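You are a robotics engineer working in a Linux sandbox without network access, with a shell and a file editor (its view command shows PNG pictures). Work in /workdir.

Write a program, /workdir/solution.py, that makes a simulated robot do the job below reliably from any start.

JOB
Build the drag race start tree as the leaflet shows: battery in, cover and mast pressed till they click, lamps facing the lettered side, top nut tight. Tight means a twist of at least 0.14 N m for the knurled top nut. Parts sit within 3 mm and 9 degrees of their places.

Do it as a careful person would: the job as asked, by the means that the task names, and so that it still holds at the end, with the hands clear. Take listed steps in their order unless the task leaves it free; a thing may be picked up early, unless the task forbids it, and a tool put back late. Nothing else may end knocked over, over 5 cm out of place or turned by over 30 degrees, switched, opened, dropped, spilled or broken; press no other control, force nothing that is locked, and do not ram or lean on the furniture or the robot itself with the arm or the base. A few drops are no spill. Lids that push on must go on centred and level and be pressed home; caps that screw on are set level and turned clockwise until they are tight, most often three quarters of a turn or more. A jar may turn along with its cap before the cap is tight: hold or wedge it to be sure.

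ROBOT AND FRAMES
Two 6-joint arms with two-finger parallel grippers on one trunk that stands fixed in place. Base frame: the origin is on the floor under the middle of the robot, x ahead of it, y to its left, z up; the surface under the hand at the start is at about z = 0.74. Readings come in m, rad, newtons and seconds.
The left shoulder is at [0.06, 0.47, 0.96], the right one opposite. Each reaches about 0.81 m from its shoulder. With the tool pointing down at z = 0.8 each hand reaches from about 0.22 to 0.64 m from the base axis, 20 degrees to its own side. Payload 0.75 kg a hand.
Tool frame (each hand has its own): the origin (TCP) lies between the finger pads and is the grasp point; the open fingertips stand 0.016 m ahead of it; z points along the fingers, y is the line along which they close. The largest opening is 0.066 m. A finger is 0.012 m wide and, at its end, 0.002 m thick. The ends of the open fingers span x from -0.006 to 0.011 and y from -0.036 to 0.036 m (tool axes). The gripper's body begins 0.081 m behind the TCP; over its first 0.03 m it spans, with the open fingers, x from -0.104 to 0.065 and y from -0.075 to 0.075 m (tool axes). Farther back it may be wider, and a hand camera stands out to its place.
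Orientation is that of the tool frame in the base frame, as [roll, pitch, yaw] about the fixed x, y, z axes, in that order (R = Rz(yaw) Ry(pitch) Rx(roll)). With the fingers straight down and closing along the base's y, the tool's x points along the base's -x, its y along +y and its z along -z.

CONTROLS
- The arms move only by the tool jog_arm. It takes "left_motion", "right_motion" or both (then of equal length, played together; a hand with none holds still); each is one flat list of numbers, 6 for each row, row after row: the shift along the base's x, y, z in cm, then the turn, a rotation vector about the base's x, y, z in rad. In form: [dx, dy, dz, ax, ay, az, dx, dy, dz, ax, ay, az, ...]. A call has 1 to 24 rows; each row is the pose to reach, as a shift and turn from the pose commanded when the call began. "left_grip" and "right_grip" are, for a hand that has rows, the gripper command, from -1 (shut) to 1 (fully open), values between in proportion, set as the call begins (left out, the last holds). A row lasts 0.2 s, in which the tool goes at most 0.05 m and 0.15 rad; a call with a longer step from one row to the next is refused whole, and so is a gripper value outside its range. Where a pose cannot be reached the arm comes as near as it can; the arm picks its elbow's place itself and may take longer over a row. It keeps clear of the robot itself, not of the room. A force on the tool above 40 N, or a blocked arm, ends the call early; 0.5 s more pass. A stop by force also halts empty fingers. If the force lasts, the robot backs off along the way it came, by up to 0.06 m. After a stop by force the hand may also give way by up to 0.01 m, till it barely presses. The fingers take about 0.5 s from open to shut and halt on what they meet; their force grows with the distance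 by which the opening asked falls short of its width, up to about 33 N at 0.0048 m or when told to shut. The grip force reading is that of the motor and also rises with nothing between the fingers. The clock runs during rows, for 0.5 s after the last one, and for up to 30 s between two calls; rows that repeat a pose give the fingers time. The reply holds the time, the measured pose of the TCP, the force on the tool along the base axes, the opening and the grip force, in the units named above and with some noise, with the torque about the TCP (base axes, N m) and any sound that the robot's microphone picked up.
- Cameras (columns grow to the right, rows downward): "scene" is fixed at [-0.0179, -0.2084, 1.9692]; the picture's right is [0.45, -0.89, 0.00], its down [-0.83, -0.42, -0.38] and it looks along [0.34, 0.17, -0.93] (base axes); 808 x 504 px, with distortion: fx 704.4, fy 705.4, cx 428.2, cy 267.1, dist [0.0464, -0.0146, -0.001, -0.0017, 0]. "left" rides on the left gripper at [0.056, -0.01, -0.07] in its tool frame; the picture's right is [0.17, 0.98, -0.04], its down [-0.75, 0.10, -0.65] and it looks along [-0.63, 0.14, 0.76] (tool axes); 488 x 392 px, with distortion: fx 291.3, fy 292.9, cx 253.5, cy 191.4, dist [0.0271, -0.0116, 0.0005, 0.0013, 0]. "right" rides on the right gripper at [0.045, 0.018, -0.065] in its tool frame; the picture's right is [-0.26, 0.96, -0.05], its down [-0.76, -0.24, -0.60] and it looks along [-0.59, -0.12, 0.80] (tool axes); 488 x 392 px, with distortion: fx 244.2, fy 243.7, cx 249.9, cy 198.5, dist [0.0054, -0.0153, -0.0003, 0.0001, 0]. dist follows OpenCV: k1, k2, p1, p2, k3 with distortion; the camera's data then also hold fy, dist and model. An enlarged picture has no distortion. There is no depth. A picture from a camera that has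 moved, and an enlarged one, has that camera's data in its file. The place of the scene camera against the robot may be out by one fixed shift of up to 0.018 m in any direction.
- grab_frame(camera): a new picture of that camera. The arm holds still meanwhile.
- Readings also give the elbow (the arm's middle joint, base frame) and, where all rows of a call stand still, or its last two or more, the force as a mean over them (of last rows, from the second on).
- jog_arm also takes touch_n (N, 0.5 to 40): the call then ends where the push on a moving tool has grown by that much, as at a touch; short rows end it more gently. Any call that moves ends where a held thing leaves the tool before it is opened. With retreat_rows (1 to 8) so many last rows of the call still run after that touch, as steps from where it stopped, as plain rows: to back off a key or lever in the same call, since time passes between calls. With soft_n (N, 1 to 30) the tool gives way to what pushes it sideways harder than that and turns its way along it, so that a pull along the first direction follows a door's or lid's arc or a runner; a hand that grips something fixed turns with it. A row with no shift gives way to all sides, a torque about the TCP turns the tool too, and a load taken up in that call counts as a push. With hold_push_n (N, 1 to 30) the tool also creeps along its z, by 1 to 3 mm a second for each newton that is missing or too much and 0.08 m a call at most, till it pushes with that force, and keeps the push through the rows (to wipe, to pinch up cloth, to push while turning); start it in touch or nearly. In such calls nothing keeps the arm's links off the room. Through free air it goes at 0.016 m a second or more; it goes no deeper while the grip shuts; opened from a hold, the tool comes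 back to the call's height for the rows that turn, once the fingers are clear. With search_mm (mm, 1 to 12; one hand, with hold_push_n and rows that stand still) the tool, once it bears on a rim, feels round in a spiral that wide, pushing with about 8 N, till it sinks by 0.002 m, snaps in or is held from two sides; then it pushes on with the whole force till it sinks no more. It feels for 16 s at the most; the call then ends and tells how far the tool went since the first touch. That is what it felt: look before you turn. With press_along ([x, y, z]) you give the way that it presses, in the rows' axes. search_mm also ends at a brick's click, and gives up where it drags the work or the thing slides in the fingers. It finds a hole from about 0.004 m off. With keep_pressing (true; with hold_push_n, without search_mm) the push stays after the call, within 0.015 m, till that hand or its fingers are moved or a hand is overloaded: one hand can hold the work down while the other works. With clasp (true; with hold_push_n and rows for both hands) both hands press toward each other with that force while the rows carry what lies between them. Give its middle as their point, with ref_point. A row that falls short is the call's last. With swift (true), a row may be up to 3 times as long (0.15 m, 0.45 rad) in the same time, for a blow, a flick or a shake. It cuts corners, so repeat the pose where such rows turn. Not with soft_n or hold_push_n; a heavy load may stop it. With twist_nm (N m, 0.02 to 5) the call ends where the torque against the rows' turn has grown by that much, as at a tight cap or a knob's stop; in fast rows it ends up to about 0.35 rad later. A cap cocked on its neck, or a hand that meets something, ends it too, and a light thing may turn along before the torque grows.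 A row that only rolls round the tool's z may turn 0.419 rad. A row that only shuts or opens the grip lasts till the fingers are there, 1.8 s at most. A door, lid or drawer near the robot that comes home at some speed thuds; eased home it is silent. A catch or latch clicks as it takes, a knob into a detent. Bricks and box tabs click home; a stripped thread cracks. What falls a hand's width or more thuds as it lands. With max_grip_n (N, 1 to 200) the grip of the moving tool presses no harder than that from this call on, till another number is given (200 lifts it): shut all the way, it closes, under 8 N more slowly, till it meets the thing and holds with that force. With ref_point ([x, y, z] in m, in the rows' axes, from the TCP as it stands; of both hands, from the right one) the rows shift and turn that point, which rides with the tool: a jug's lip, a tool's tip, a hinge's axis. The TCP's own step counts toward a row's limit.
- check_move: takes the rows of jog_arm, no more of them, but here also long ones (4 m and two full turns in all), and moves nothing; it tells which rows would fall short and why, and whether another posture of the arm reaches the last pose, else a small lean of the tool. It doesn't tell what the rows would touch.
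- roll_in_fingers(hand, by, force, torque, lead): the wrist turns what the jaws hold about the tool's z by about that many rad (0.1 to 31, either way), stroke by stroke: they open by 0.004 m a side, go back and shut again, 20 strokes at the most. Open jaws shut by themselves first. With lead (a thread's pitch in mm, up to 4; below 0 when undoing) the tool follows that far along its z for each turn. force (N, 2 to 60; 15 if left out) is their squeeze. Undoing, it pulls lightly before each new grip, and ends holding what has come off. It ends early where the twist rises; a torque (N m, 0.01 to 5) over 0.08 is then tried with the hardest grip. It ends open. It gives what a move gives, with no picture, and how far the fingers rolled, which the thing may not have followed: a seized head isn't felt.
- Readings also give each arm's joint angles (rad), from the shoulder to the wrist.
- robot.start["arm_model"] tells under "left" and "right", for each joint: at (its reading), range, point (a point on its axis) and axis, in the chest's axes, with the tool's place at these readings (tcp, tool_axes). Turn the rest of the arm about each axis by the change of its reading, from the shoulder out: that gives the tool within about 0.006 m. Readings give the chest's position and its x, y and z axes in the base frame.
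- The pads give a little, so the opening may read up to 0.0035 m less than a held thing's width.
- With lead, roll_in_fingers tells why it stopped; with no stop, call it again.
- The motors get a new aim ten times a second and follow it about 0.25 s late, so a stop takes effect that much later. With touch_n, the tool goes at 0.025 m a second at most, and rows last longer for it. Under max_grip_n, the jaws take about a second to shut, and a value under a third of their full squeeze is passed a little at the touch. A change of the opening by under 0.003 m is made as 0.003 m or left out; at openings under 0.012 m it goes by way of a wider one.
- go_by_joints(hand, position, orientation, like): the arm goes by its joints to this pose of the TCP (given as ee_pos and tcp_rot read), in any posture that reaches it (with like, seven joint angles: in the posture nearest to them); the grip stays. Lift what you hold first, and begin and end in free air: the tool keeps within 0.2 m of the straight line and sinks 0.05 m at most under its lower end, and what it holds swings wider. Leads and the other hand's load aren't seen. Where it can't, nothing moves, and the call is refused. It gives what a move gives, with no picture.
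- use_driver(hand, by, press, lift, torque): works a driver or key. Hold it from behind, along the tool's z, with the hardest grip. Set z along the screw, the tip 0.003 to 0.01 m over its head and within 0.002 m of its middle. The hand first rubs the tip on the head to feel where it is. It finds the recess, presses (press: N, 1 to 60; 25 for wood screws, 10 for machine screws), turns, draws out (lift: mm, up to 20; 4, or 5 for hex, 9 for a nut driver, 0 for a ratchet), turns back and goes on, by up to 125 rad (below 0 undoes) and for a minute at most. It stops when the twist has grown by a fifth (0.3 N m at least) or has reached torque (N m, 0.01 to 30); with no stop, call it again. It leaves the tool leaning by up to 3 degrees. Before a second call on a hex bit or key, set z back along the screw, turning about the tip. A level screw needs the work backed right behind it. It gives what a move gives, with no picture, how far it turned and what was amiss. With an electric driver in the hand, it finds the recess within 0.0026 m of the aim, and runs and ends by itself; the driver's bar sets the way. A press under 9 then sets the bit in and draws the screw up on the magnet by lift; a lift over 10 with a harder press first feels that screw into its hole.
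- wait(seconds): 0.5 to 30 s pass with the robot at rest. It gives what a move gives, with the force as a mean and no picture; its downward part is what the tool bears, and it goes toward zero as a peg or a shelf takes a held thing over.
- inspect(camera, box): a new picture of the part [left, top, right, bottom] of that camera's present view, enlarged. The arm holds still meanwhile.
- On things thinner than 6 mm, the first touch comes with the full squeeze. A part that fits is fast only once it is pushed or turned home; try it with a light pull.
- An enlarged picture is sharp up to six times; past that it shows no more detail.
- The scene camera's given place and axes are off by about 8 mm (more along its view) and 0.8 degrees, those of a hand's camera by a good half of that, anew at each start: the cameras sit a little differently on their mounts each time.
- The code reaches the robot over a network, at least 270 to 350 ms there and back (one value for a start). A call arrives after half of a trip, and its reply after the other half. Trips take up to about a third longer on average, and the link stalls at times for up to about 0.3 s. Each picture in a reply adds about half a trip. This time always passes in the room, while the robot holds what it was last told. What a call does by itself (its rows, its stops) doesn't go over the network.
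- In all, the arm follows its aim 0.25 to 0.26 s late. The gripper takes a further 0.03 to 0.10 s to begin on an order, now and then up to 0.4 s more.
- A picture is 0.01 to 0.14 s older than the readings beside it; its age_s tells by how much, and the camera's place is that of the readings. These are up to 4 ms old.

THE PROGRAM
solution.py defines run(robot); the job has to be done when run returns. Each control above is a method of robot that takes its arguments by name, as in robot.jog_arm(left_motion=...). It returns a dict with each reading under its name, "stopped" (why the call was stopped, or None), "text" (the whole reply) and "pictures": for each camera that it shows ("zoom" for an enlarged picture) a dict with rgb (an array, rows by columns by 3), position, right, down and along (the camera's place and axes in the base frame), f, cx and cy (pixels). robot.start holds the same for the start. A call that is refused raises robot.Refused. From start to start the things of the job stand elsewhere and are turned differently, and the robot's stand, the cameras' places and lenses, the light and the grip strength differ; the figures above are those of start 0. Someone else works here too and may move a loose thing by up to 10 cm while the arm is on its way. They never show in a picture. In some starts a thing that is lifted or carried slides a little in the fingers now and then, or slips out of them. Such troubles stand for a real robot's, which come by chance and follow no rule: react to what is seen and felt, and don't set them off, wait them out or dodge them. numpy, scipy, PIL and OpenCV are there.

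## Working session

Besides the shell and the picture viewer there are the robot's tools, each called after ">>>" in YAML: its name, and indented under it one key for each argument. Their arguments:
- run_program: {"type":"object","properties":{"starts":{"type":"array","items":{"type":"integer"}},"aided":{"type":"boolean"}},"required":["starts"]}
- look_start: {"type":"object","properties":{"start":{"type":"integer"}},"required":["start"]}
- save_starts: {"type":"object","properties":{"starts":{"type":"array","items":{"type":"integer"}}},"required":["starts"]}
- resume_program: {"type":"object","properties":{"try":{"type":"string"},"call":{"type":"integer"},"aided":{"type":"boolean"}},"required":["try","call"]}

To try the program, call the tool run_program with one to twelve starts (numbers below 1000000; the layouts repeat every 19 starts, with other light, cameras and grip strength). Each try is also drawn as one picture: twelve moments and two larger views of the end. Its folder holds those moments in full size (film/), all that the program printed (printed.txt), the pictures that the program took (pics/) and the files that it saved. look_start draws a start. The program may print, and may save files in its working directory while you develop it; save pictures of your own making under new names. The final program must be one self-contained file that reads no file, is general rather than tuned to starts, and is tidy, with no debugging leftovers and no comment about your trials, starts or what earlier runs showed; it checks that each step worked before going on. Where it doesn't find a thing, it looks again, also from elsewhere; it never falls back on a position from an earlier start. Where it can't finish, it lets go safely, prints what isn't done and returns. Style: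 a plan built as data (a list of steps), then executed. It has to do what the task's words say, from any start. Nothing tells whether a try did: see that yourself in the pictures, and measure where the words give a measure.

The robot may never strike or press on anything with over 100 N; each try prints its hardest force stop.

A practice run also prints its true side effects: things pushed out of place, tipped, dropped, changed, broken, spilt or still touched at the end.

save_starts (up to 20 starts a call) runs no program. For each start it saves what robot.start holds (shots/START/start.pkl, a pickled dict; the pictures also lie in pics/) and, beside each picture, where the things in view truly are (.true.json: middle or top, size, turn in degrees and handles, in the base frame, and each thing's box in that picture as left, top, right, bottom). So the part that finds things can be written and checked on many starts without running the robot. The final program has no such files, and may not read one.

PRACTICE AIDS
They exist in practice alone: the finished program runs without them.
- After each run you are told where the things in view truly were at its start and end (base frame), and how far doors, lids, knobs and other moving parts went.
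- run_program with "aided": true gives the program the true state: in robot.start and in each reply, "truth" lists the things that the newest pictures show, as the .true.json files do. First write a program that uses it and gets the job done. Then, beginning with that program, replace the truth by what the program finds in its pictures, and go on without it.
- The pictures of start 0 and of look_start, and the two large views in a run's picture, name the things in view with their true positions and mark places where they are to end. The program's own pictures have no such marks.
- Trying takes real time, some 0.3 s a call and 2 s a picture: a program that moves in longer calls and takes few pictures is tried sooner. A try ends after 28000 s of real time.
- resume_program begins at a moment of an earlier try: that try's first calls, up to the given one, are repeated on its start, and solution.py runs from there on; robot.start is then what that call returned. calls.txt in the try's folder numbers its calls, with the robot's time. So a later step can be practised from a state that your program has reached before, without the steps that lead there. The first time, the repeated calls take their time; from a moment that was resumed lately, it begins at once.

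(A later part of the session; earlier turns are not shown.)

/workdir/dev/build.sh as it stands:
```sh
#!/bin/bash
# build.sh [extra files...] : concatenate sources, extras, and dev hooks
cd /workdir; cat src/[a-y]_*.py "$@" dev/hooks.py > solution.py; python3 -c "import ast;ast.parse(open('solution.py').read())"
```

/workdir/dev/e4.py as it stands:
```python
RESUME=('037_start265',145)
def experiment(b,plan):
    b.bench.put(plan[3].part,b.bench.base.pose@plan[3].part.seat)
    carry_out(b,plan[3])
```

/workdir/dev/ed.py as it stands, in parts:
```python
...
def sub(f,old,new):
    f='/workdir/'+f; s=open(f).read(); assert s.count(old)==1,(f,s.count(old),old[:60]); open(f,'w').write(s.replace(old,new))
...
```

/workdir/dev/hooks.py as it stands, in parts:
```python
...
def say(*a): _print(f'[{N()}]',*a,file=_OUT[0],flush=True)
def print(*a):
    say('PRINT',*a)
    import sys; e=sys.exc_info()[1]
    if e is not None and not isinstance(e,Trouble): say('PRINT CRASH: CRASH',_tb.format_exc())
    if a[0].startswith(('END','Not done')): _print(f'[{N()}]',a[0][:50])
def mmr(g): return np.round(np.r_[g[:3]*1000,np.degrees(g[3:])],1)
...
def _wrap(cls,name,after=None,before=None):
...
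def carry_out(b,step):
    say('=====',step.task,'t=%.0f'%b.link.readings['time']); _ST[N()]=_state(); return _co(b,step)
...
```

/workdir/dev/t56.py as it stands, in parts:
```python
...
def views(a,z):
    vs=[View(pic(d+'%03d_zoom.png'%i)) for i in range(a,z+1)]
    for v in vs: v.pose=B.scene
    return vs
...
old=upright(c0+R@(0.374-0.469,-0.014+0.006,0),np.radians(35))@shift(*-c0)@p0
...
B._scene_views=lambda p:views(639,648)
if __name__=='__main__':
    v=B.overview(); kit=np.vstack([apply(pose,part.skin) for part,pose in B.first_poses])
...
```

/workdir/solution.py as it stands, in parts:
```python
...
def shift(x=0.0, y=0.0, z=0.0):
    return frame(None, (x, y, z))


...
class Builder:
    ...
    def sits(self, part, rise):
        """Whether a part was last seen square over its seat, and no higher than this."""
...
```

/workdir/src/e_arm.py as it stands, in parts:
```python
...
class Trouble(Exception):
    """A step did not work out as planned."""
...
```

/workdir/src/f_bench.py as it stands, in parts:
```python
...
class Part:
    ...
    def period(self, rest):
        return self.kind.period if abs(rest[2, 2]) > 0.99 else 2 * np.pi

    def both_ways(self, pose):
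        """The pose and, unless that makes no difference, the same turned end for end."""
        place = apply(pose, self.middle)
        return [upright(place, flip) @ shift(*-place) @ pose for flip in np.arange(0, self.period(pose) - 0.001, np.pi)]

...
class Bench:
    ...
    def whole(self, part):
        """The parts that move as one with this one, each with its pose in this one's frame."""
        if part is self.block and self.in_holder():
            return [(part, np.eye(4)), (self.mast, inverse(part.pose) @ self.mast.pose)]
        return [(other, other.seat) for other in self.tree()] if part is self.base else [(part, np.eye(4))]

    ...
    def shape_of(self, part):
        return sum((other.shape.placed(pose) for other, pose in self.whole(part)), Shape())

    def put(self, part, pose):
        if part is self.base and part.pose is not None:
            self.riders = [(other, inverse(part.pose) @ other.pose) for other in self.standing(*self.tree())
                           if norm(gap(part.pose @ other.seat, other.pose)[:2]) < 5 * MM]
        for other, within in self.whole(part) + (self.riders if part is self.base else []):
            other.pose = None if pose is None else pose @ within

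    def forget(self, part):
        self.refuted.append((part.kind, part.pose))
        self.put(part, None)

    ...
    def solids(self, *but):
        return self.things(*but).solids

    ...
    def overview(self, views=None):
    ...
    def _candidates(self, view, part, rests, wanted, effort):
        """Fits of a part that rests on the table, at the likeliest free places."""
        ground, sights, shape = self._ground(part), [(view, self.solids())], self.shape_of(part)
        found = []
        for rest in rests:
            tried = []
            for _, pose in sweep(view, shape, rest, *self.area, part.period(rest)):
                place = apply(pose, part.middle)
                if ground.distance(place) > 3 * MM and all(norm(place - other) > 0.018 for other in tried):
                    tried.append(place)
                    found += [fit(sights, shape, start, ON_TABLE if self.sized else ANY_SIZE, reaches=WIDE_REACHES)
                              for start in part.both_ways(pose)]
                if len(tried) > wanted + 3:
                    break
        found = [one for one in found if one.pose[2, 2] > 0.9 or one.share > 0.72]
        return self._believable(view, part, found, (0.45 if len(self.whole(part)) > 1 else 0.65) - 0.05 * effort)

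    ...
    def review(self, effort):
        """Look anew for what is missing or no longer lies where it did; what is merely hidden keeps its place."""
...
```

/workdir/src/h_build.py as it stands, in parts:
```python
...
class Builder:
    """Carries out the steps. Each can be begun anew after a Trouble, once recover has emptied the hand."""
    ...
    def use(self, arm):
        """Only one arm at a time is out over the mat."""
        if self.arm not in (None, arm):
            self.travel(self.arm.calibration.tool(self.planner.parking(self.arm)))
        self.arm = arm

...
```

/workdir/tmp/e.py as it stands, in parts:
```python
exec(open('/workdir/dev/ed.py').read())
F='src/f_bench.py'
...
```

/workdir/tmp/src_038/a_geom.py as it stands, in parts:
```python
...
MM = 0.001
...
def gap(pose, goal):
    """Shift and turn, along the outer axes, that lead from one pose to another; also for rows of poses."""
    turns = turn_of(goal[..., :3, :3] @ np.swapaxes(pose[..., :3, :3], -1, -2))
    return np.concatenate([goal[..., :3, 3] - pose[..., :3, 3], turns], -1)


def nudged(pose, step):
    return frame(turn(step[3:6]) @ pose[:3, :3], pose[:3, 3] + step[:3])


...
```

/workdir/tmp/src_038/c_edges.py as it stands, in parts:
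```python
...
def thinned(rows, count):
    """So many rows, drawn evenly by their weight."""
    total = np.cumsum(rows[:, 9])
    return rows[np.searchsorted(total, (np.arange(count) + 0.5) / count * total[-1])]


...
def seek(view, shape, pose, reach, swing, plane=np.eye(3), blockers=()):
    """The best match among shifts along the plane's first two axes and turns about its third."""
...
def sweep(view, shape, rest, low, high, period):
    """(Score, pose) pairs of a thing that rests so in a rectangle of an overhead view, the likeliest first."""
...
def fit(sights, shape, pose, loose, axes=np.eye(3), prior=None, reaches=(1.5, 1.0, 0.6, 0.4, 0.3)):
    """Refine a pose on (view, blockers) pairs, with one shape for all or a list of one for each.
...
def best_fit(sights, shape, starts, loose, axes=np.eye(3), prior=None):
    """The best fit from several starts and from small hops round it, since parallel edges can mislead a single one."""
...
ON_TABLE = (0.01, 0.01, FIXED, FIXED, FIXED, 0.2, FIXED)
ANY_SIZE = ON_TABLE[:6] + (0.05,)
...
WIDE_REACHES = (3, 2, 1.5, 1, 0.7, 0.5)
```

>>> resume_program:
  try: "037_start265"
  call: 146

```text
start 265: the program crashed; ended at 401 s after 0 calls; force stops 0; side effects: none; picture: runs/042_start265/film.png
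truly, at the start (base frame, m): start tree base middle [0.469, -0.006, 0.755], turned 2.0 degrees; block battery middle [0.393, 0.171, 0.745], turned -153.0 degrees; red lamp pod middle [0.386, -0.091, 0.747], turned 29.0 degrees; green lamp pod middle [0.455, 0.123, 0.747], turned -68.0 degrees; amber lamp pod middle [0.5, 0.276, 0.747], turned -107.0 degrees; amber lamp pod middle [0.328, -0.231, 0.746], turned 159.0 degrees; amber lamp pod middle [0.511, 0.078, 0.747], turned 63.0 degrees; white lamp pod middle [0.354, 0.252, 0.747], turned 132.0 degrees; battery cover middle [0.343, 0.076, 0.748], turned -155.0 degrees; square mast middle [0.485, -0.127, 0.818], turned -95.0 degrees; knurled top nut middle [0.341, 0.138, 0.746], turned 23.0 degrees; boxed car middle [0.403, -0.359, 0.749], turned -33.0 degrees; start tree leaflet middle [0.683, 0.018, 0.868], turned -94.0 degrees; flat teal box left front ear middle [0.334, -0.437, 0.737], turned to -0.0 degrees (shut 90.0, open 0.0); flat teal box left side middle [0.427, -0.445, 0.737], turned to 0.0 degrees (shut 90.0, open 0.0)
truly, at the end (base frame, m): start tree base middle [0.36, -0.026, 0.755], turned 2.0 degrees; block battery middle [0.398, -0.025, 0.764], turned 1.0 degrees; red lamp pod middle [0.353, -0.149, 0.747], turned 55.0 degrees; green lamp pod middle [0.455, 0.123, 0.747], turned -68.0 degrees; amber lamp pod middle [0.5, 0.276, 0.747], turned -107.0 degrees; amber lamp pod middle [0.328, -0.231, 0.746], turned 159.0 degrees; amber lamp pod middle [0.511, 0.078, 0.747], turned 63.0 degrees; white lamp pod middle [0.354, 0.252, 0.747], turned 132.0 degrees; battery cover middle [0.399, -0.025, 0.766], turned -179.0 degrees; square mast middle [0.485, -0.127, 0.818], turned -95.0 degrees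; knurled top nut middle [0.341, 0.138, 0.746], turned 23.0 degrees; start tree leaflet middle [0.683, 0.018, 0.868], turned -94.0 degrees; boxed car middle [0.403, -0.359, 0.749], turned -33.0 degrees; flat teal box right front ear middle [0.316, -0.632, 0.737], turned to -0.0 degrees (shut 90.0, open 0.0); boxed car middle [0.389, -0.741, 0.749], turned -5.0 degrees; flat teal box inner wall middle [0.278, -0.53, 0.737], turned to 0.0 degrees (shut 90.0, open 0.0)
truly, parts that move: flat teal box left front ear turns from 90 (shut) to 0 (open) degrees: -0 at the start, -0 to -0 on the way, -0 at the end; flat teal box left side turns from 90 (shut) to 0 (open) degrees: 0 at the start, 0 to 0 on the way, 0 at the end; flat teal box right side turns from 90 (shut) to 0 (open) degrees: 0 at the start, 0 to 0 on the way, 0 at the end; flat teal box back wall turns from 90 (shut) to 0 (open) degrees: -0 at the start, -0 to -0 on the way, -0 at the end; flat teal box right back ear turns from 90 (shut) to 0 (open) degrees: 0 at the start, 0 to 0 on the way, 0 at the end; flat teal box front wall turns from 90 (shut) to 0 (open) degrees: -0 at the start, -0 to -0 on the way, -0 at the end; flat teal box inner wall turns from 90 (shut) to 0 (open) degrees: 0 at the start, 0 to 0 on the way, 0 at the end; flat teal box wall top turns from 90 (shut) to 0 (open) degrees: -0 at the start, -0 to -0 on the way, -0 at the end
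Traceback (most recent call last):
  File "solution.py", line 2451, in run
    builder = Builder(robot, [step.part for step in plan if step.part])
  File "solution.py", line 2010, in __init__
    self.arms = [Arm(self.link, name) for name in ("left", "right")]
                 ~~~^^^^^^^^^^^^^^^^^
  File "solution.py", line 941, in __init__
    self.mount = inverse(self.chain.tool(self.q)) @ View(link.start["pictures"][name]).given
                                                         ~~~~~~~~~~~~~~~~~~~~~~^^^^^^
KeyError: 'left'
```

```bash
cd /workdir; cat /tmp/bash_jobs.1000/d943e8b0215c/stdout /tmp/bash_jobs.1000/d943e8b0215c/stderr; ls -l --time-style=full-iso /tmp/bash_jobs.1000/d943e8b0215c; diff -r tmp/src_038 src | grep -c '^>' ; grep -c RESUME solution.py; sed -n '1,100p' src/c_edges.py
```

```text
missing [] 0.9651663596537978 [ 0.28 -0.19] [0.57 0.35]
at truth 0.4672328507455949 1103.2999999999997 [ 0.9 -0.8 -0.  -0.  -0.  -0.5] tint 0.7447067874624871 ground 0.0019303315101382168
[(9892.0, [280.3, -94.1, 157.2]), (9693.0, [279.1, -94.1, 159.6]), (9522.0, [4.6, 44.4, 80.6]), (9368.0, [280.3, -94.1, 154.8]), (9316.0, [-70.1, 15.5, -84.5]), (9290.0, [2.1, 55.2, 97.4])]
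[(12296.0, [2.0, 0.3, -0.6]), (12252.0, [0.9, 0.3, 1.8]), (12078.0, [-1.5, -0.9, -3.0]), (11415.0, [-2.6, 0.3, -5.4]), (11186.0, [-0.3, -0.9, 4.2]), (10527.0, [0.9, -0.9, -7.8])]
[]
at truth 0.4668813944595194 1103.2999999999997 [ 0.9 -0.8 -0.  -0.  -0.  -0.4] tint 0.7462472329538938 ground 0.0019303314973430075
[(8994.0, [2.1, 55.2, 97.4]), (8953.0, [-0.3, 4.6, 4.0]), (8856.0, [0.9, 56.4, 99.7]), (8806.0, [4.6, 44.4, 80.6]), (8739.0, [-6.3, 2.2, -0.8]), (8690.0, [-2.7, 3.4, 1.6])]
[(12296.0, [2.0, 0.3, -0.6]), (12252.0, [0.9, 0.3, 1.8]), (12078.0, [-1.5, -0.9, -3.0]), (11415.0, [-2.6, 0.3, -5.4]), (11186.0, [-0.3, -0.9, 4.2]), (10527.0, [0.9, -0.9, -7.8])]
[]
riders ['nut'] None
found None False
runs/037_start265/trace.txt:67:[115] ===== press the cover on till it clicks t=321
runs/037_start265/trace.txt:277:[436] ===== screw the top nut tight t=1167
runs/037_start262/trace.txt:80:[141] ===== press the cover on till it clicks t=383
runs/037_start262/trace.txt:299:[518] ===== screw the top nut tight t=1398
total 16
-rw-r--r-- 1 agent agent    6 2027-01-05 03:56:29.690114133 +0000 pid
-rw-r--r-- 1 agent agent    2 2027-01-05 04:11:03.423680616 +0000 rc
-rw-r--r-- 1 agent agent    0 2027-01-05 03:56:29.690114133 +0000 stderr
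-rw-r--r-- 1 agent agent 1400 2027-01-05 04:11:03.339680612 +0000 stdout
-rw-r--r-- 1 agent agent  313 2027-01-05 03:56:29.690114133 +0000 waiter
26
4

# ---------------------------------------------------------------- edge models and their fit to pictures

class Shape:
    """The edges by which a thing is recognised and the convex solids that hide them; built in mm."""

    def __init__(self, spacing=1.5):
        self.spacing = spacing
        self.rows = np.zeros((0, 11))
        self.solids = []

    def line(self, start, end, dark=(0, 0, 0), weight=1.0, radius=0.0):
        """A straight edge; dark points to its darker side. With a radius: the outline of a cylinder."""
        start, end = np.array(start, float), np.array(end, float)
        count = max(1, int(norm(end - start) / self.spacing))
        points = start + np.outer((np.arange(count) + 0.75) / (count + 0.5), end - start)
        rest = np.r_[unit(end - start), dark, weight, radius * MM]
        self.rows = np.vstack([self.rows, np.c_[points * MM, np.tile(rest, (count, 1))]])

    def loop(self, corners, inside=0, weight=1.0):
        """A closed outline whose inside is darker (-1), brighter (1) or either (0)."""
        for start, end in zip(corners, np.roll(corners, -1, 0)):
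            self.line(start, end, inside * unit((start + end) / 2 - corners.mean(0)), weight)

    def solid(self, *outlines):
        planes = ConvexHull(np.vstack(outlines) * MM).equations
        self.solids.append(np.unique(planes.round(7), axis=0))

    def prism(self, lower, upper, weights=(1.0, 1.0, 1.0)):
        """A solid between two outlines, with weights for its lower, rising and upper edges."""
        self.solid(lower, upper)
        self.loop(lower, weight=weights[0])
        self.loop(upper, weight=weights[2])
        for start, end in zip(lower, upper):
            self.line(start, end, weight=weights[1])
        self.rows = self.rows[self.rows[:, 9] > 0]

    def placed(self, pose=np.eye(4), scale=1.0):
        other = Shape()
        axes = pose[:3, :3].T
        other.rows = np.c_[apply(pose, self.rows[:, :3] * scale), self.rows[:, 3:6] @ axes,
                           self.rows[:, 6:9] @ axes, self.rows[:, 9], self.rows[:, 10] * scale]
        for planes in self.solids:
            normals = planes[:, :3] @ axes
            other.solids.append(np.c_[normals, planes[:, 3] * scale - normals @ pose[:3, 3]])
        return other

    def __add__(self, other):
        both = Shape()
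        both.rows, both.solids = np.vstack([self.rows, other.rows]), self.solids + other.solids
        return both

    def seen(self, eye, pose, blockers=()):
        """The rows, in the thing's own frame, of the edge points that can be seen from the eye."""
        rows, local = self.rows.copy(), apply(inverse(pose), eye)
        rows[:, :3] += rows[:, 10:] * unit(np.cross(rows[:, 3:6], rows[:, :3] - local))
        rows = rows[~hidden(local, rows[:, :3], self.solids, -0.1 * MM)]
        return rows[~hidden(eye, apply(pose, rows[:, :3]), blockers, 0.4 * MM)]


def rectangle(half_x, half_y, z, x=0.0, y=0.0):
    return np.array([[x + a * half_x, y + b * half_y, z] for a, b in ((-1, -1), (1, -1), (1, 1), (-1, 1))], float)


def circle(radius, z, sides=24):
    angles = np.arange(sides) * 2 * np.pi / sides
    return np.c_[radius * np.cos(angles), radius * np.sin(angles), np.full(sides, float(z))]


def hidden(eye, points, solids, margin):
    """Which points lie behind or in one of the solids, grown by the margin."""
    behind = np.zeros(len(points), bool)
    for planes in solids:
        rate = (points - eye) @ planes[:, :3].T
        cut = (margin - planes[:, :3] @ eye - planes[:, 3]) / np.where(np.abs(rate) < 1e-12, 1e-12, rate)
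        enter = np.where(rate <= -1e-12, cut, 0.0).max(1, initial=0.0)
        behind |= enter < np.where(rate > -1e-12, cut, 1.0).min(1, initial=1.0)
    return behind


def outline(view, rows, pose):
    """Pixels of edge points, their normals toward the brighter side, and whether that side is known."""
    pixels = view.project(apply(pose, rows[:, :3]))
    along = view.project(apply(pose, rows[:, :3] + 0.1 * MM * rows[:, 3:6])) - pixels
    normals = unit(along)[:, ::-1] * (1, -1)
    dark = ((view.project(apply(pose, rows[:, :3] + 0.1 * MM * rows[:, 6:9])) - pixels) * normals).sum(1)
    return pixels, np.where(dark[:, None] > 0, -normals, normals), rows[:, 6:9].any(1)


def without_grid(view, density):
    """The picture with thin bright lines taken out, on a scale that lifts the dark tones."""
    size = int(np.clip(2 * round(0.45 * density + 0.3) + 1, 3, 9))
    if ("plain", size) not in view.cache:
        opened = cv2.morphologyEx(cv2.GaussianBlur(view.rgb, (0, 0), 0.7), cv2.MORPH_OPEN,
                                  cv2.getStructuringElement(cv2.MORPH_ELLIPSE if size > 3 else cv2.MORPH_RECT, (size, size)))
        view.cache["plain", size] = np.log(opened.astype(np.float32) + 120)
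    return view.cache["plain", size]


def edge_maps(view, density, slack):
```

```bash
cd /workdir && diff -r tmp/src_038 src; grep -n -A4 "^def thinned" src/c_edges.py; python3 - <<'EOF'
s=open('/workdir/dev/t56.py').read()
open('/workdir/dev/t56.py','w').write(s[:s.index("if __name__")])
EOF
cat > dev/t58.py <<'EOF'
exec(open('/workdir/dev/t56.py').read())
v=B.overview(); sh=B.shape_of(B.base)
print([(p.name,len(p.shape.rows),len(p.shape.solids),sum(map(len,p.shape.solids))) for p in B.parts[:6]],len(sh.rows),B.sized)
f=fit([(v,B.solids())],sh,true,ON_TABLE,reaches=WIDE_REACHES)
for st in ([2,.3,-.6],[.9,.3,1.8],[-1.5,-.9,-3],[-2.6,.3,-5.4]):
    p=nudged(f.pose,np.array([st[0]*MM,st[1]*MM,0,0,0,np.radians(st[2])])); t=time.time()
    g=fit([(v,B.solids())],sh,p,ON_TABLE,reaches=WIDE_REACHES); t1=time.time(); h=best_fit([(v,B.solids())],sh,[g.pose],ON_TABLE)
    print('%.2f'%g.share,mmr(gap(f.pose,g.pose)),'%.2f'%h.share,mmr(gap(f.pose,h.pose)),t1-t,time.time()-t1)
EOF
OMP_NUM_THREADS=1 timeout 400 python3 dev/t58.py
```

```text
diff -r tmp/src_038/e_arm.py src/e_arm.py
328a329,334
>     def press_on(self, force):
>         """Bring a push that is under way to this force as read, and ease what it has to the sides."""
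>         missing = force + self.calibration.stand[:3, :3] @ self.reading("ft_force")
>         goal = self.aim + self._levers(TIP) @ (missing * (0.5, 0.5, 1)) / STIFFNESS
>         self.send([*np.linspace(self.aim, goal, 4)[1:], goal, goal])
> 
diff -r tmp/src_038/f_bench.py src/f_bench.py
117a118
>         self.riders = []       # (part, pose in the base's frame) of what lies loose in its seat
149c150,153
<         for other, within in self.whole(part):
---
>         if part is self.base and part.pose is not None:
>             self.riders = [(other, inverse(part.pose) @ other.pose) for other in self.standing(*self.tree())
>                            if norm(gap(part.pose @ other.seat, other.pose)[:2]) < 5 * MM]
>         for other, within in self.whole(part) + (self.riders if part is self.base else []):
242c246
<             for _, pose in sweep(view, part.shape, rest, *self.area, part.period(rest)):
---
>             for _, pose in sweep(view, shape, rest, *self.area, part.period(rest)):
251c255
<         return self._believable(view, part, found, 0.4 if len(self.whole(part)) > 1 else 0.65 - 0.05 * effort)
---
>         return self._believable(view, part, found, (0.45 if len(self.whole(part)) > 1 else 0.65) - 0.05 * effort)
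diff -r tmp/src_038/h_build.py src/h_build.py
288c288
<         for force in (10, 16, 22, 28, 33):
---
>         for force in (10, 16, 22, 26, 29, 32, 34, 36):
290c290
<                 arm.press(-force * UP)
---
>                 (arm.press if force < 25 else arm.press_on)(-force * UP)
299a300,304
>     @property
>     def tip_height(self):
>         """Of the fingertips over the top pod."""
>         return apply(self.arm.pose, TIP)[2] - self.over_seat(0)[2, 3]
> 
301c306
<         """Let go of the nut, turn the wrist back, and take hold again with the wrist's axis on the stud."""
---
>         """Let go of the nut, turn the wrist back well clear of the top pod, and take hold again in line with the stud."""
304a310
>         arm.glide(shift(z=18 * MM - self.tip_height) @ arm.pose, 4 * MM)
311,312c317
<         if norm(gap(arm.pose, tool)[:3]) > 10 * MM:
<             arm.glide(shift(z=4 * MM) @ tool, 5 * MM)
---
>         arm.glide(shift(z=6 * MM) @ tool, 5 * MM)
321c326,327
<         while arm.q[5] < arm.chain.limits[5, 1] - 0.4 and greatest < FIRM_TWIST and min(twists[-20:]) < 0.08:
---
>         while (arm.q[5] < arm.chain.limits[5, 1] - 0.4 and self.tip_height > 2 * MM
>                and greatest < FIRM_TWIST and min(twists[-20:]) < 0.08):
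398c404
<         for _ in range(12):
---
>         for _ in range(16):
148:def thinned(rows, count):
149-    """So many rows, drawn evenly by their weight."""
150-    total = np.cumsum(rows[:, 9])
151-    return rows[np.searchsorted(total, (np.arange(count) + 0.5) / count * total[-1])]
152-
missing [] 0.9651663596537978 [ 0.28 -0.19] [0.57 0.35]
[('base', 1144, 7, 42), ('mast holder', 228, 1, 6), ('battery', 525, 3, 30), ('cover', 678, 1, 6), ('mast', 376, 3, 38), ('red pod', 516, 5, 78)] 5819 True
0.33 [ 2.2  0.5 -0.  -0.  -0.  -1.7] 0.48 [ 0.9 -0.9  0.  -0.   0.   0.7] 0.33579182624816895 5.959454298019409
0.59 [ 0.6 -0.3 -0.  -0.   0.   0.6] 0.58 [ 0.6 -0.4 -0.  -0.   0.   0.6] 0.35735559463500977 2.189375638961792
0.41 [-1.7 -0.7 -0.  -0.  -0.  -2.5] 0.42 [-1.7 -0.6 -0.  -0.  -0.  -2.4] 0.3739616870880127 2.3785319328308105
0.29 [-2.5 -0.2 -0.  -0.  -0.  -3.9] 0.36 [-2.3 -0.2  0.  -0.   0.  -3.3] 0.4092564582824707 2.440000534057617
```

```bash
cd /workdir && sed -n '/^def seek/,/^$/p' src/c_edges.py; python3 - <<'EOF'
exec(open('dev/ed.py').read())
sub('src/f_bench.py','''        found = []
        for rest in rests:
            tried = []
            for _, pose in sweep(view, shape, rest, *self.area, part.period(rest)):''','''        laden, coarse, found = len(self.whole(part)) > 1, copy(shape), []
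        if laden:
            coarse.rows = thinned(shape.rows, 500)
        for rest in rests:
            tried = []
            for _, pose in sweep(view, coarse, rest, *self.area, part.period(rest)):''')
sub('src/f_bench.py','''                    tried.append(place)
                    found += [fit(sights, shape, start, ON_TABLE if self.sized else ANY_SIZE, reaches=WIDE_REACHES)
                              for start in part.both_ways(pose)]''','''                    tried.append(place)
                    starts = part.both_ways(pose) + ([seek(view, shape, pose, 8 * MM, 0.1)] if laden else [])
                    found += [fit(sights, shape, start, ON_TABLE if self.sized else ANY_SIZE, reaches=WIDE_REACHES)
                              for start in starts]''')
sub('src/f_bench.py','(0.45 if len(self.whole(part)) > 1 else 0.65) - 0.05 * effort)','(0.45 if laden else 0.65) - 0.05 * effort)')
EOF
cat > dev/t58.py <<'EOF'
exec(open('/workdir/dev/t56.py').read())
for a in (639,672,705):
    B._scene_views=lambda p:views(a,a+9)
    B.put(B.base,old); nut.pose=shift(z=0.003)@old@nut.seat; B.put(B.base,None); t=time.time(); B.review(1)
    print('found',None if B.base.pose is None else mmr(gap(true,B.base.pose)),b.sits(nut,0.7*nut.entry),'%.0f s'%(time.time()-t),flush=True)
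EOF
OMP_NUM_THREADS=1 timeout 450 python3 dev/t58.py; dev/build.sh dev/e4.py; grep -c "^RESUME" solution.py
```

```text
def seek(view, shape, pose, reach, swing, plane=np.eye(3), blockers=()):
    """The best match among shifts along the plane's first two axes and turns about its third."""
    middle = apply(pose, shape.rows[:, :3].mean(0))
    size = norm(np.cross(apply(pose, shape.rows[:, :3]) - middle, plane[:, 2])).max()
    for slack in (1.6, 0.7):
        offsets = lattice(reach, slack * MM, plane[:, 0], plane[:, 1])
        step = 1.5 * slack * MM / size
        found = []
        for angle in np.arange(-round(swing / step), round(swing / step) + 1) * step:
            turned = shift(*middle) @ frame(turn(plane[:, 2] * angle)) @ shift(*-middle) @ pose
            scores = matches(view, shape, turned, offsets, slack, blockers) - 0.5 * norm(offsets) - 0.02 * abs(angle)
            found.append((scores.max(), offsets[scores.argmax()], turned))
        _, offset, turned = max(found, key=lambda entry: entry[0])
        pose, middle = shift(*offset) @ turned, middle + offset
        reach, swing = min(reach, 2.1 * MM), min(swing, step)
    return pose

missing [] 0.9651663596537978 [ 0.28 -0.19] [0.57 0.35]
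found [ 1.4 -0.9 -0.  -0.  -0.   0.2] True 30 s
found [ 1.5 -1.  -0.  -0.   0.   0.2] True 30 s
found [ 1.4 -1.  -0.  -0.  -0.   0.1] True 30 s
2
```

>>> resume_program:
  try: "037_start265"
  call: 146

```text
start 265: the program ran to its end; ended at 842 s after 189 calls; force stops 0; side effects: none; picture: runs/043_start265/film.png
truly, at the start (base frame, m): start tree base middle [0.469, -0.006, 0.755], turned 2.0 degrees; block battery middle [0.393, 0.171, 0.745], turned -153.0 degrees; red lamp pod middle [0.386, -0.091, 0.747], turned 29.0 degrees; green lamp pod middle [0.455, 0.123, 0.747], turned -68.0 degrees; amber lamp pod middle [0.5, 0.276, 0.747], turned -107.0 degrees; amber lamp pod middle [0.328, -0.231, 0.746], turned 159.0 degrees; amber lamp pod middle [0.511, 0.078, 0.747], turned 63.0 degrees; white lamp pod middle [0.354, 0.252, 0.747], turned 132.0 degrees; battery cover middle [0.343, 0.076, 0.748], turned -155.0 degrees; square mast middle [0.485, -0.127, 0.818], turned -95.0 degrees; knurled top nut middle [0.341, 0.138, 0.746], turned 23.0 degrees; boxed car middle [0.403, -0.359, 0.749], turned -33.0 degrees; start tree leaflet middle [0.683, 0.018, 0.868], turned -94.0 degrees; flat teal box left front ear middle [0.334, -0.437, 0.737], turned to -0.0 degrees (shut 90.0, open 0.0); flat teal box left side middle [0.427, -0.445, 0.737], turned to 0.0 degrees (shut 90.0, open 0.0)
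truly, at the end (base frame, m): start tree base middle [0.353, -0.024, 0.755], turned 4.0 degrees; red lamp pod middle [0.353, -0.149, 0.747], turned 55.0 degrees; green lamp pod middle [0.455, 0.123, 0.747], turned -68.0 degrees; amber lamp pod middle [0.5, 0.276, 0.747], turned -107.0 degrees; amber lamp pod middle [0.328, -0.231, 0.746], turned 159.0 degrees; amber lamp pod middle [0.511, 0.078, 0.747], turned 63.0 degrees; white lamp pod middle [0.354, 0.252, 0.747], turned 132.0 degrees; battery cover middle [0.391, -0.022, 0.765], turned -176.0 degrees; square mast middle [0.485, -0.127, 0.818], turned -95.0 degrees; knurled top nut middle [0.341, 0.138, 0.746], turned 23.0 degrees; start tree leaflet middle [0.683, 0.018, 0.868], turned -94.0 degrees; boxed car middle [0.403, -0.359, 0.749], turned -33.0 degrees; flat teal box left front ear middle [0.334, -0.437, 0.737], turned to -0.0 degrees (shut 90.0, open 0.0); flat teal box left side middle [0.427, -0.445, 0.737], turned to 0.0 degrees (shut 90.0, open 0.0)
truly, parts that move: flat teal box left front ear turns from 90 (shut) to 0 (open) degrees: -0 at the start, -0 to -0 on the way, -0 at the end; flat teal box left side turns from 90 (shut) to 0 (open) degrees: 0 at the start, 0 to 0 on the way, 0 at the end; flat teal box right front ear turns from 90 (shut) to 0 (open) degrees: -0 at the start, -0 to -0 on the way, -0 at the end; flat teal box inner wall turns from 90 (shut) to 0 (open) degrees: 0 at the start, 0 to 0 on the way, 0 at the end; flat teal box wall top turns from 90 (shut) to 0 (open) degrees: -0 at the start, -0 to -0 on the way, -0 at the end; flat teal box front wall turns from 90 (shut) to 0 (open) degrees: -0 at the start, -0 to -0 on the way, -0 at the end; flat teal box right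 side turns from 90 (shut) to 0 (open) degrees: 0 at the start, 0 to 0 on the way, 0 at the end; flat teal box right back ear turns from 90 (shut) to 0 (open) degrees: 0 at the start, 0 to 0 on the way, 0 at the end
[334] END real 396 s cpu 29 s
```

```bash
cd /workdir && d=$(ls -d runs/*_start265 | tail -1); echo $d; tr -s ' ' < $d/trace.txt | cut -c1-150
```

```text
runs/043_start265
[145] ===== press the cover on till it clicks t=401
[145] SEARCH
[147] learn [ 0.7 0.3 -0.2 -0.1 -0. 0.1] unc 0.6
[148] refit base True 0.86/184 [-0.1 0. -0. 0. -0. -0. ]
[148] SEAT cover 0.93/642 [-0.1 0. 1. -0. -0.1 -0.3]
[148] PRESSHOME
[161] home_in 12 calls [ -3.2 4.3 -16.8 1.2 1.1 0.2]
[166] PRINT press the cover on till it clicks: the cover did not click
[169] SEARCH
[170] learn [ 0.2 0.2 0.1 0.2 0. -0. ] unc 0.5
[171] refit base True 0.82/239 [-1.5 -0.1 -0. -0. -0. 0.5]
[171] SEAT cover 0.94/718 [-0.1 -0.6 0.7 -0.1 -0.5 0. ]
[171] PRESSHOME
[184] home_in 12 calls [ -3.5 3.7 -17.3 1.3 0.9 -0.1]
[189] PRINT press the cover on till it clicks: the cover did not click
[192] SEARCH
[193] learn [-0.2 -0. -0.6 0. -0. -0.1] unc 0.5
[194] refit base True 0.84/225 [-1.6 0.1 -0. -0. -0. 0.5]
[194] SEAT cover 0.96/647 [-0.1 -0.3 0.9 0. -0.1 -0.3]
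[194] PRESSHOME
[207] home_in 12 calls [ -4.4 4.4 -23. 1.5 1.2 -0.1]
[212] PRINT press the cover on till it clicks: the cover did not click
[215] SEARCH
[217] learn [-0.8 -0.3 0. -0.1 -0. -0.1] unc 0.4
[218] refit base True 0.80/200 [-1.6 0.2 -0. 0. -0. 0.1]
[218] SEAT cover 0.88/644 [-0. -0.3 0.9 -0.1 -0.2 1. ]
[218] PRESSHOME
[231] home_in 12 calls [ -3.3 4.5 -18.2 1.2 1.1 0.1]
[236] PRINT press the cover on till it clicks: the cover did not click
[239] SEARCH
[240] learn [ 0.7 -0.3 0.4 0. 0. 0.1] unc 0.4
[241] refit base True 0.81/238 [-1.3 0.7 -0. -0. -0. 0.8]
[241] SEAT cover 0.91/718 [ 0.4 -0.4 1.1 0.1 -0.5 0. ]
[241] PRESSHOME
[254] home_in 12 calls [ -4.1 3.5 -17.6 1.3 1. -0.1]
[259] PRINT press the cover on till it clicks: the cover did not click
[262] SEARCH
[263] learn [-0.7 0.8 -0. 0. 0.1 -0. ] unc 0.5
[264] refit base True 0.77/198 [ 0.2 0.4 -0. -0. -0. 0.5]
[264] SEAT cover 0.93/718 [-2. -0.5 1.1 0. 0.8 -0.5]
[264] PRESSHOME
[277] home_in 12 calls [ -3.5 5.2 -20.8 1.6 1.4 0.2]
[280] !jog_arm: None | left hand out of reach, approached as far as the arm can: row 3 (row 3: joint 2 at its end (1 is at the shoulder); short by 0.0
[282] PRINT press the cover on till it clicks: the cover did not click
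[285] SEARCH
[286] learn [ 0.2 -0.2 -0.7 0.1 -0. 0. ] unc 0.5
[287] refit base True 0.75/276 [-1.5 -0.1 -0. -0. -0. -0. ]
[287] SEAT cover 0.99/639 [-2.5 1.9 4.3 -2.9 -7.9 -0.2]
[287] PRINT press the cover on till it clicks: the cover does not sit in its place
[290] SEARCH
[290] PICK cover right w39 tilt15 cost3.2
[297] learn [-0.6 -1.1 -0.8 0.1 0.2 0.1] unc 1.4
[297] refit cover True 1.00/329 [ 0. 0. 0. -0. 0. -0.]
[299] home_in 1 calls [-0.2 0.7 -0.1 0.1 0. -0.3]
[301] gripped w 36.7 32.9
[304] learn [ 0.1 0.4 0.9 0. -0.1 0. ] unc 0.9
[305] held cover 0.99/509 0.99/509 [-0.5 -0.1 -0.3 -0.3 -0.1 -0.1]
[305] refit base True 0.57/796 [-0.3 0.1 0. 0. 0. 0. ]
[305] mouth 0.61/595 [-0.1 1.2 0.1]
[311] home_in 5 calls [-0.5 0.1 0.3 0.1 0.1 0. ]
[312] lower [-2.1 -1.8 5.6 4.4 -4.9 -0.4] F [-0.9 -2. 5.2] w 36.7
[313] lower [-2.1 -1.8 5.6 4.4 -4.9 -0.4] F [-0.9 -2. 6.9] w 36.7
[314] WIGGLE [ 0.6 -1.1 6.2 4.8 -5.3 -0.6] F [-0.7 0.6 1.5] w 36.7
[315] rub [ 0.5 -1.2 1.3 0.5 -0.5 -0.7] F [-11.6 -12.9 3.5] w 36.7
[316] press 2 [ 0.5 -1.2 1.3 0.5 -0.5 -0.7] F [-1.2 0.7 8.1] w 36.7
[317] lower [ 0.4 -1.5 0.8 0.5 -0.5 -0.7] F [-1.7 -1.7 11.4] w 36.7
[318] press 6 [ 0.5 -1.5 1.4 0.6 -0.6 -0.7] F [5.7 6.7 9.7] w 36.7
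[322] learn [ 0. 0.2 -0.3 0.1 -0. -0. ] unc 0.7
[323] refit base True 0.78/262 [ 0.1 -0. 0. 0. 0. 0.1]
[323] SEAT cover 0.97/555 [-0.1 -0.2 1.3 0.2 -0.3 -0.3]
[323] PRESSHOME
[325] home_in 1 calls [0.2 0.2 0.1 0.2 0.2 0.1]
[328] press 10 [-0.5 -2.2 24.2] F [ 3. 4.5 12.9] w 0.0
[329] press 16 [-0.5 -2.6 23. ] F [ 6. 7.5 16.7] w 0.0
[330] press 22 [-1. -2.8 23. ] F [ 3.6 5.9 22.5] w 0.0
[331] !jog_arm: None | heard: snap
[331] press 26 [-0.1 -2. 22.1] F [-0.8 -0.8 24. ] w 0.0
[334] PRINT END real 396 s cpu 29 s pics 19
```

```bash
cd /workdir && sed -n '144,147p' runs/037_start265/calls.txt
```

```text
144 396.2 s inspect
145 397.0 s inspect
146 401.2 s jog_arm
147 403.7 s jog_arm
```

>>> resume_program:
  try: "037_start265"
  call: 145

```text
start 265: the program ran to its end; ended at 428 s after 15 calls; force stops 0; side effects: none; picture: runs/044_start265/film.png
truly, at the start (base frame, m): start tree base middle [0.469, -0.006, 0.755], turned 2.0 degrees; block battery middle [0.393, 0.171, 0.745], turned -153.0 degrees; red lamp pod middle [0.386, -0.091, 0.747], turned 29.0 degrees; green lamp pod middle [0.455, 0.123, 0.747], turned -68.0 degrees; amber lamp pod middle [0.5, 0.276, 0.747], turned -107.0 degrees; amber lamp pod middle [0.328, -0.231, 0.746], turned 159.0 degrees; amber lamp pod middle [0.511, 0.078, 0.747], turned 63.0 degrees; white lamp pod middle [0.354, 0.252, 0.747], turned 132.0 degrees; battery cover middle [0.343, 0.076, 0.748], turned -155.0 degrees; square mast middle [0.485, -0.127, 0.818], turned -95.0 degrees; knurled top nut middle [0.341, 0.138, 0.746], turned 23.0 degrees; boxed car middle [0.403, -0.359, 0.749], turned -33.0 degrees; start tree leaflet middle [0.683, 0.018, 0.868], turned -94.0 degrees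; flat teal box left front ear middle [0.334, -0.437, 0.737], turned to -0.0 degrees (shut 90.0, open 0.0); flat teal box left side middle [0.427, -0.445, 0.737], turned to 0.0 degrees (shut 90.0, open 0.0)
truly, at the end (base frame, m): start tree base middle [0.36, -0.026, 0.755], turned 2.0 degrees; block battery middle [0.398, -0.025, 0.764], turned 1.0 degrees; red lamp pod middle [0.353, -0.149, 0.747], turned 55.0 degrees; green lamp pod middle [0.455, 0.123, 0.747], turned -68.0 degrees; amber lamp pod middle [0.5, 0.276, 0.747], turned -107.0 degrees; amber lamp pod middle [0.328, -0.231, 0.746], turned 159.0 degrees; amber lamp pod middle [0.511, 0.078, 0.747], turned 63.0 degrees; white lamp pod middle [0.354, 0.252, 0.747], turned 132.0 degrees; battery cover middle [0.399, -0.025, 0.765], turned -178.0 degrees; square mast middle [0.485, -0.127, 0.818], turned -95.0 degrees; knurled top nut middle [0.341, 0.138, 0.746], turned 23.0 degrees; start tree leaflet middle [0.683, 0.018, 0.868], turned -94.0 degrees; boxed car middle [0.403, -0.359, 0.749], turned -33.0 degrees; flat teal box right front ear middle [0.316, -0.632, 0.737], turned to -0.0 degrees (shut 90.0, open 0.0); boxed car middle [0.389, -0.741, 0.749], turned -5.0 degrees; flat teal box inner wall middle [0.278, -0.53, 0.737], turned to 0.0 degrees (shut 90.0, open 0.0)
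truly, parts that move: flat teal box left front ear turns from 90 (shut) to 0 (open) degrees: -0 at the start, -0 to -0 on the way, -0 at the end; flat teal box left side turns from 90 (shut) to 0 (open) degrees: 0 at the start, 0 to 0 on the way, 0 at the end; flat teal box right side turns from 90 (shut) to 0 (open) degrees: 0 at the start, 0 to 0 on the way, 0 at the end; flat teal box back wall turns from 90 (shut) to 0 (open) degrees: -0 at the start, -0 to -0 on the way, -0 at the end; flat teal box right back ear turns from 90 (shut) to 0 (open) degrees: 0 at the start, 0 to 0 on the way, 0 at the end; flat teal box front wall turns from 90 (shut) to 0 (open) degrees: -0 at the start, -0 to -0 on the way, -0 at the end; flat teal box inner wall turns from 90 (shut) to 0 (open) degrees: 0 at the start, 0 to 0 on the way, 0 at the end; flat teal box wall top turns from 90 (shut) to 0 (open) degrees: -0 at the start, -0 to -0 on the way, -0 at the end
[160] END real 34 s cpu 4 s
```

```bash
cd /workdir && d=$(ls -d runs/*_start265 | tail -1); echo $d; tr -s ' ' < $d/trace.txt | cut -c1-150 | head -50
cat > dev/e5.py <<'EOF'
RESUME=('037_start265',436)
def experiment(b,plan):
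    old=Builder.wind_back; n=[0]
    def wb(s,p):
        n[0]+=1; say('  tips after stroke %.1f'%(s.tip_height*1000))
        if n[0]==3: s.bench.forget(s.bench.base); raise Trouble('test: base forgotten')
        old(s,p); say('  tips at grip %.1f'%(s.tip_height*1000))
    Builder.wind_back=wb
    _wrap(Builder,'close_look',before=lambda s,*a:say('  tips at look %.1f'%(s.tip_height*1000)))
    carry_out(b,plan[-1]); b.use(None)
EOF
dev/build.sh dev/e5.py
```

```text
runs/044_start265
[145] ===== press the cover on till it clicks t=397
[145] SEARCH
[146] learn [ 0. 0. 0. -0. -0. -0.] unc 0.6
[147] refit base True 0.82/209 [ 0. 0. 0. 0. -0. -0.]
[147] SEAT cover 0.92/664 [-0.1 -0. 1. -0.1 -0.1 -0.4]
[147] PRESSHOME
[151] home_in 3 calls [-0.2 0.4 -1.1 0.3 0.2 -0.1]
[154] press 10 [-1.1 1.7 25.8] F [ 3. -2.7 10.8] w 0.0
[155] press 16 [-0.8 2. 25.8] F [ 5.8 -6.8 15.1] w 0.0
[156] press 22 [-1.1 2.3 24.6] F [ 4.1 -5.8 18.8] w 0.0
[157] !jog_arm: None | heard: snap
[157] press 26 [-0.7 0.7 24.8] F [ 9.5 -7.6 27.5] w 0.0
[160] PRINT END real 34 s cpu 4 s pics 2
```

>>> resume_program:
  try: "037_start265"
  call: 436

```text
start 265: the program ran to its end; ended at 2008 s after 306 calls; force stops 0; side effects: none; picture: runs/045_start265/film.png
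truly, at the start (base frame, m): start tree base middle [0.469, -0.006, 0.755], turned 2.0 degrees; block battery middle [0.393, 0.171, 0.745], turned -153.0 degrees; red lamp pod middle [0.386, -0.091, 0.747], turned 29.0 degrees; green lamp pod middle [0.455, 0.123, 0.747], turned -68.0 degrees; amber lamp pod middle [0.5, 0.276, 0.747], turned -107.0 degrees; amber lamp pod middle [0.328, -0.231, 0.746], turned 159.0 degrees; amber lamp pod middle [0.511, 0.078, 0.747], turned 63.0 degrees; white lamp pod middle [0.354, 0.252, 0.747], turned 132.0 degrees; battery cover middle [0.343, 0.076, 0.748], turned -155.0 degrees; square mast middle [0.485, -0.127, 0.818], turned -95.0 degrees; knurled top nut middle [0.341, 0.138, 0.746], turned 23.0 degrees; boxed car middle [0.403, -0.359, 0.749], turned -33.0 degrees; start tree leaflet middle [0.683, 0.018, 0.868], turned -94.0 degrees; flat teal box left front ear middle [0.334, -0.437, 0.737], turned to -0.0 degrees (shut 90.0, open 0.0); flat teal box left side middle [0.427, -0.445, 0.737], turned to 0.0 degrees (shut 90.0, open 0.0)
truly, at the end (base frame, m): start tree base middle [0.361, -0.026, 0.755], turned 1.0 degrees; red lamp pod middle [0.332, -0.03, 0.783], turned 1.0 degrees; green lamp pod middle [0.332, -0.03, 0.803], turned 1.0 degrees; amber lamp pod middle [0.332, -0.03, 0.824], turned 1.0 degrees; amber lamp pod middle [0.332, -0.03, 0.864], turned 1.0 degrees; amber lamp pod middle [0.332, -0.03, 0.844], turned 1.0 degrees; white lamp pod middle [0.332, -0.03, 0.884], turned 0.0 degrees; battery cover middle [0.399, -0.025, 0.765], turned -179.0 degrees; square mast middle [0.332, -0.027, 0.83], turned 1.0 degrees; knurled top nut middle [0.332, -0.027, 0.905], turned -11.0 degrees; flat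 teal box right front ear middle [0.316, -0.632, 0.737], turned to -0.0 degrees (shut 90.0, open 0.0); boxed car middle [0.389, -0.741, 0.749], turned -5.0 degrees; flat teal box inner wall middle [0.278, -0.53, 0.737], turned to 0.0 degrees (shut 90.0, open 0.0); flat teal box wall top middle [0.303, -0.533, 0.737], turned to -0.0 degrees (shut 90.0, open 0.0); flat teal box front wall middle [0.327, -0.535, 0.737], turned to -0.0 degrees (shut 90.0, open 0.0); flat teal box right side middle [0.409, -0.641, 0.737], turned to 0.0 degrees (shut 90.0, open 0.0)
truly, parts that move: flat teal box left front ear turns from 90 (shut) to 0 (open) degrees: -0 at the start, -0 to -0 on the way, -0 at the end; flat teal box left side turns from 90 (shut) to 0 (open) degrees: 0 at the start, 0 to 0 on the way, 0 at the end; flat teal box right front ear turns from 90 (shut) to 0 (open) degrees: -0 at the start, -0 to -0 on the way, -0 at the end; flat teal box inner wall turns from 90 (shut) to 0 (open) degrees: 0 at the start, 0 to 0 on the way, 0 at the end; flat teal box wall top turns from 90 (shut) to 0 (open) degrees: -0 at the start, -0 to -0 on the way, -0 at the end; flat teal box front wall turns from 90 (shut) to 0 (open) degrees: -0 at the start, -0 to -0 on the way, -0 at the end; flat teal box right side turns from 90 (shut) to 0 (open) degrees: 0 at the start, 0 to 0 on the way, 0 at the end; flat teal box back wall turns from 90 (shut) to 0 (open) degrees: -0 at the start, -0 to -0 on the way, -0 at the end
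[742] END real 1517 s cpu 377 s
```

```bash
cd /workdir && d=$(ls -d runs/*_start265 | tail -1); echo $d; tr -s ' ' < $d/trace.txt | grep -v "learn\|lower\|press" | cut -c1-130 | head -90
```

```text
runs/045_start265
[436] ===== screw the top nut tight t=1168
[436] SEARCH
[436] PICK nut left w27 tilt0 cost5.6
[439] refit nut True 0.92/66 [-0.2 0.1 -0. -0. -0. -0.9]
[441] home_in 1 calls [ 0.2 0.4 -0.2 0.3 0. -0.1]
[443] gripped w 23.9 32.9
[446] tips at look 53.8
[448] held nut 0.82/97 0.84/96 [-0.4 0.1 -0. 0.4 0.2 -0. ]
[448] refit base True 0.66/1365 [-0.4 -0.3 -0. 0. -0. -0.1]
[448] mouth 0.81/609 [-0.1 0. -0. ]
[457] home_in 8 calls [-0.3 0.5 -0.7 0.2 0.1 -0.1]
[463] TWIST 0.00 5.0 idle 0.13 
[463] tips after stroke 9.3
[469] tips at look 13.9
[471] refit base True 0.63/1640 [-0.1 0.2 0. 0. -0. 0.1]
[471] mouth 0.81/372 [-0.5 0.4 -0.5]
[475] home_in 3 calls [-0.3 -0.2 1.5 -0.2 -0.3 -0.2]
[476] tips at grip 8.5
[496] TWIST 0.00 5.0 idle 0.13 
[496] tips after stroke 6.5
[503] tips at look 14.1
[505] refit base True 0.64/1610 [ 0. 0.1 0. -0. -0. 0. ]
[505] mouth 0.82/388 [-0.4 0.4 -0.5]
[511] home_in 5 calls [ 0.4 -0.3 1.3 -0.1 -0.1 -0.4]
[512] tips at grip 8.3
[532] TWIST 0.02 5.0 idle 0.13 
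[532] tips after stroke 6.9
[532] PRINT screw the top nut tight: test: base forgotten
[535] SEARCH
[558] cand base 
[558] cand nut 
[558] find: missing ['base', 'nut'] scale 0.964
[561] cand base 
[561] cand nut 
[561] cand nut 
[561] find: missing ['base', 'nut'] scale 0.964
[563] cand base 
[563] cand nut 
[563] cand nut 
[563] find: missing ['base', 'nut'] scale 0.964
[566] cand base 
[566] cand nut 
[566] cand nut 
[566] find: missing ['base', 'nut'] scale 0.964
[571] cand base 0.50/1455
[571] find: missing [] scale 0.964
[576] tips at look 48.4
[578] refit base True 0.59/1184 [-0.5 -0.2 -0. -0. -0. 0.1]
[578] SEAT nut 0.90/132 [ 0. -0. 4.2 0.7 -0.2 -0.1]
[578] tips after stroke 48.2
[584] tips at look 18.8
[586] refit base True 0.64/1602 [-0. 0.2 0. -0. -0. -0.3]
[586] mouth 0.83/378 [-0.3 0.5 -0.5]
[590] home_in 3 calls [-0. 0.3 0.3 0. 0. -0. ]
[591] tips at grip 7.0
[611] TWIST 0.00 5.0 idle 0.12 
[611] tips after stroke 5.8
[618] tips at look 10.7
[620] refit base True 0.67/1609 [ 0. 0.1 0. -0. -0. -0.1]
[620] mouth 0.82/365 [-0.3 0.4 -0.4]
[623] home_in 2 calls [ 0.1 -0.2 0.4 0. -0.3 -0. ]
[624] tips at grip 7.4
[644] TWIST 0.02 5.0 idle 0.12 
[644] tips after stroke 5.3
[651] tips at look 14.4
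[653] refit base True 0.67/1630 [ 0. 0.1 0. -0. -0. -0.1]
[653] mouth 0.82/377 [-0.3 0.3 -0.4]
[656] home_in 2 calls [ 0.4 -0.3 -1. -0.1 -0.2 0.2]
[657] tips at grip 6.0
[677] TWIST 0.02 5.0 idle 0.12 
[677] tips after stroke 3.7
[684] tips at look 11.9
[686] refit base True 0.62/1587 [ 0.1 -0.3 -0. 0. -0. -0.4]
[686] mouth 0.82/354 [-0.4 0.3 -0.4]
[689] home_in 2 calls [-0. 0. -1.3 0.1 0. -0. ]
[690] tips at grip 4.9
[710] TWIST 0.02 5.0 idle 0.12 
[710] tips after stroke 3.6
[717] tips at look 12.4
[719] refit base True 0.65/1597 [-0. 0.1 -0. 0. -0. 0.5]
[719] mouth 0.84/368 [-0.3 0.4 -0.4]
[726] home_in 6 calls [ 0.4 -0.2 0.2 0. -0.2 -0.1]
[727] tips at grip 6.9
[734] TWIST 0.23 5.0 idle 0.12 [0.12 0.26 0.27 0.31 0.36 0.37]
[737] tips at look 52.9
[739] refit base True 0.66/1354 [ 0.2 0.5 -0. -0. -0. -0.2]
[739] SEAT nut 0.96/132 [-0. 0.1 1.2 -1.1 -0. -0. ]
[742] PRINT END real 1517 s cpu 377 s pics 45
```

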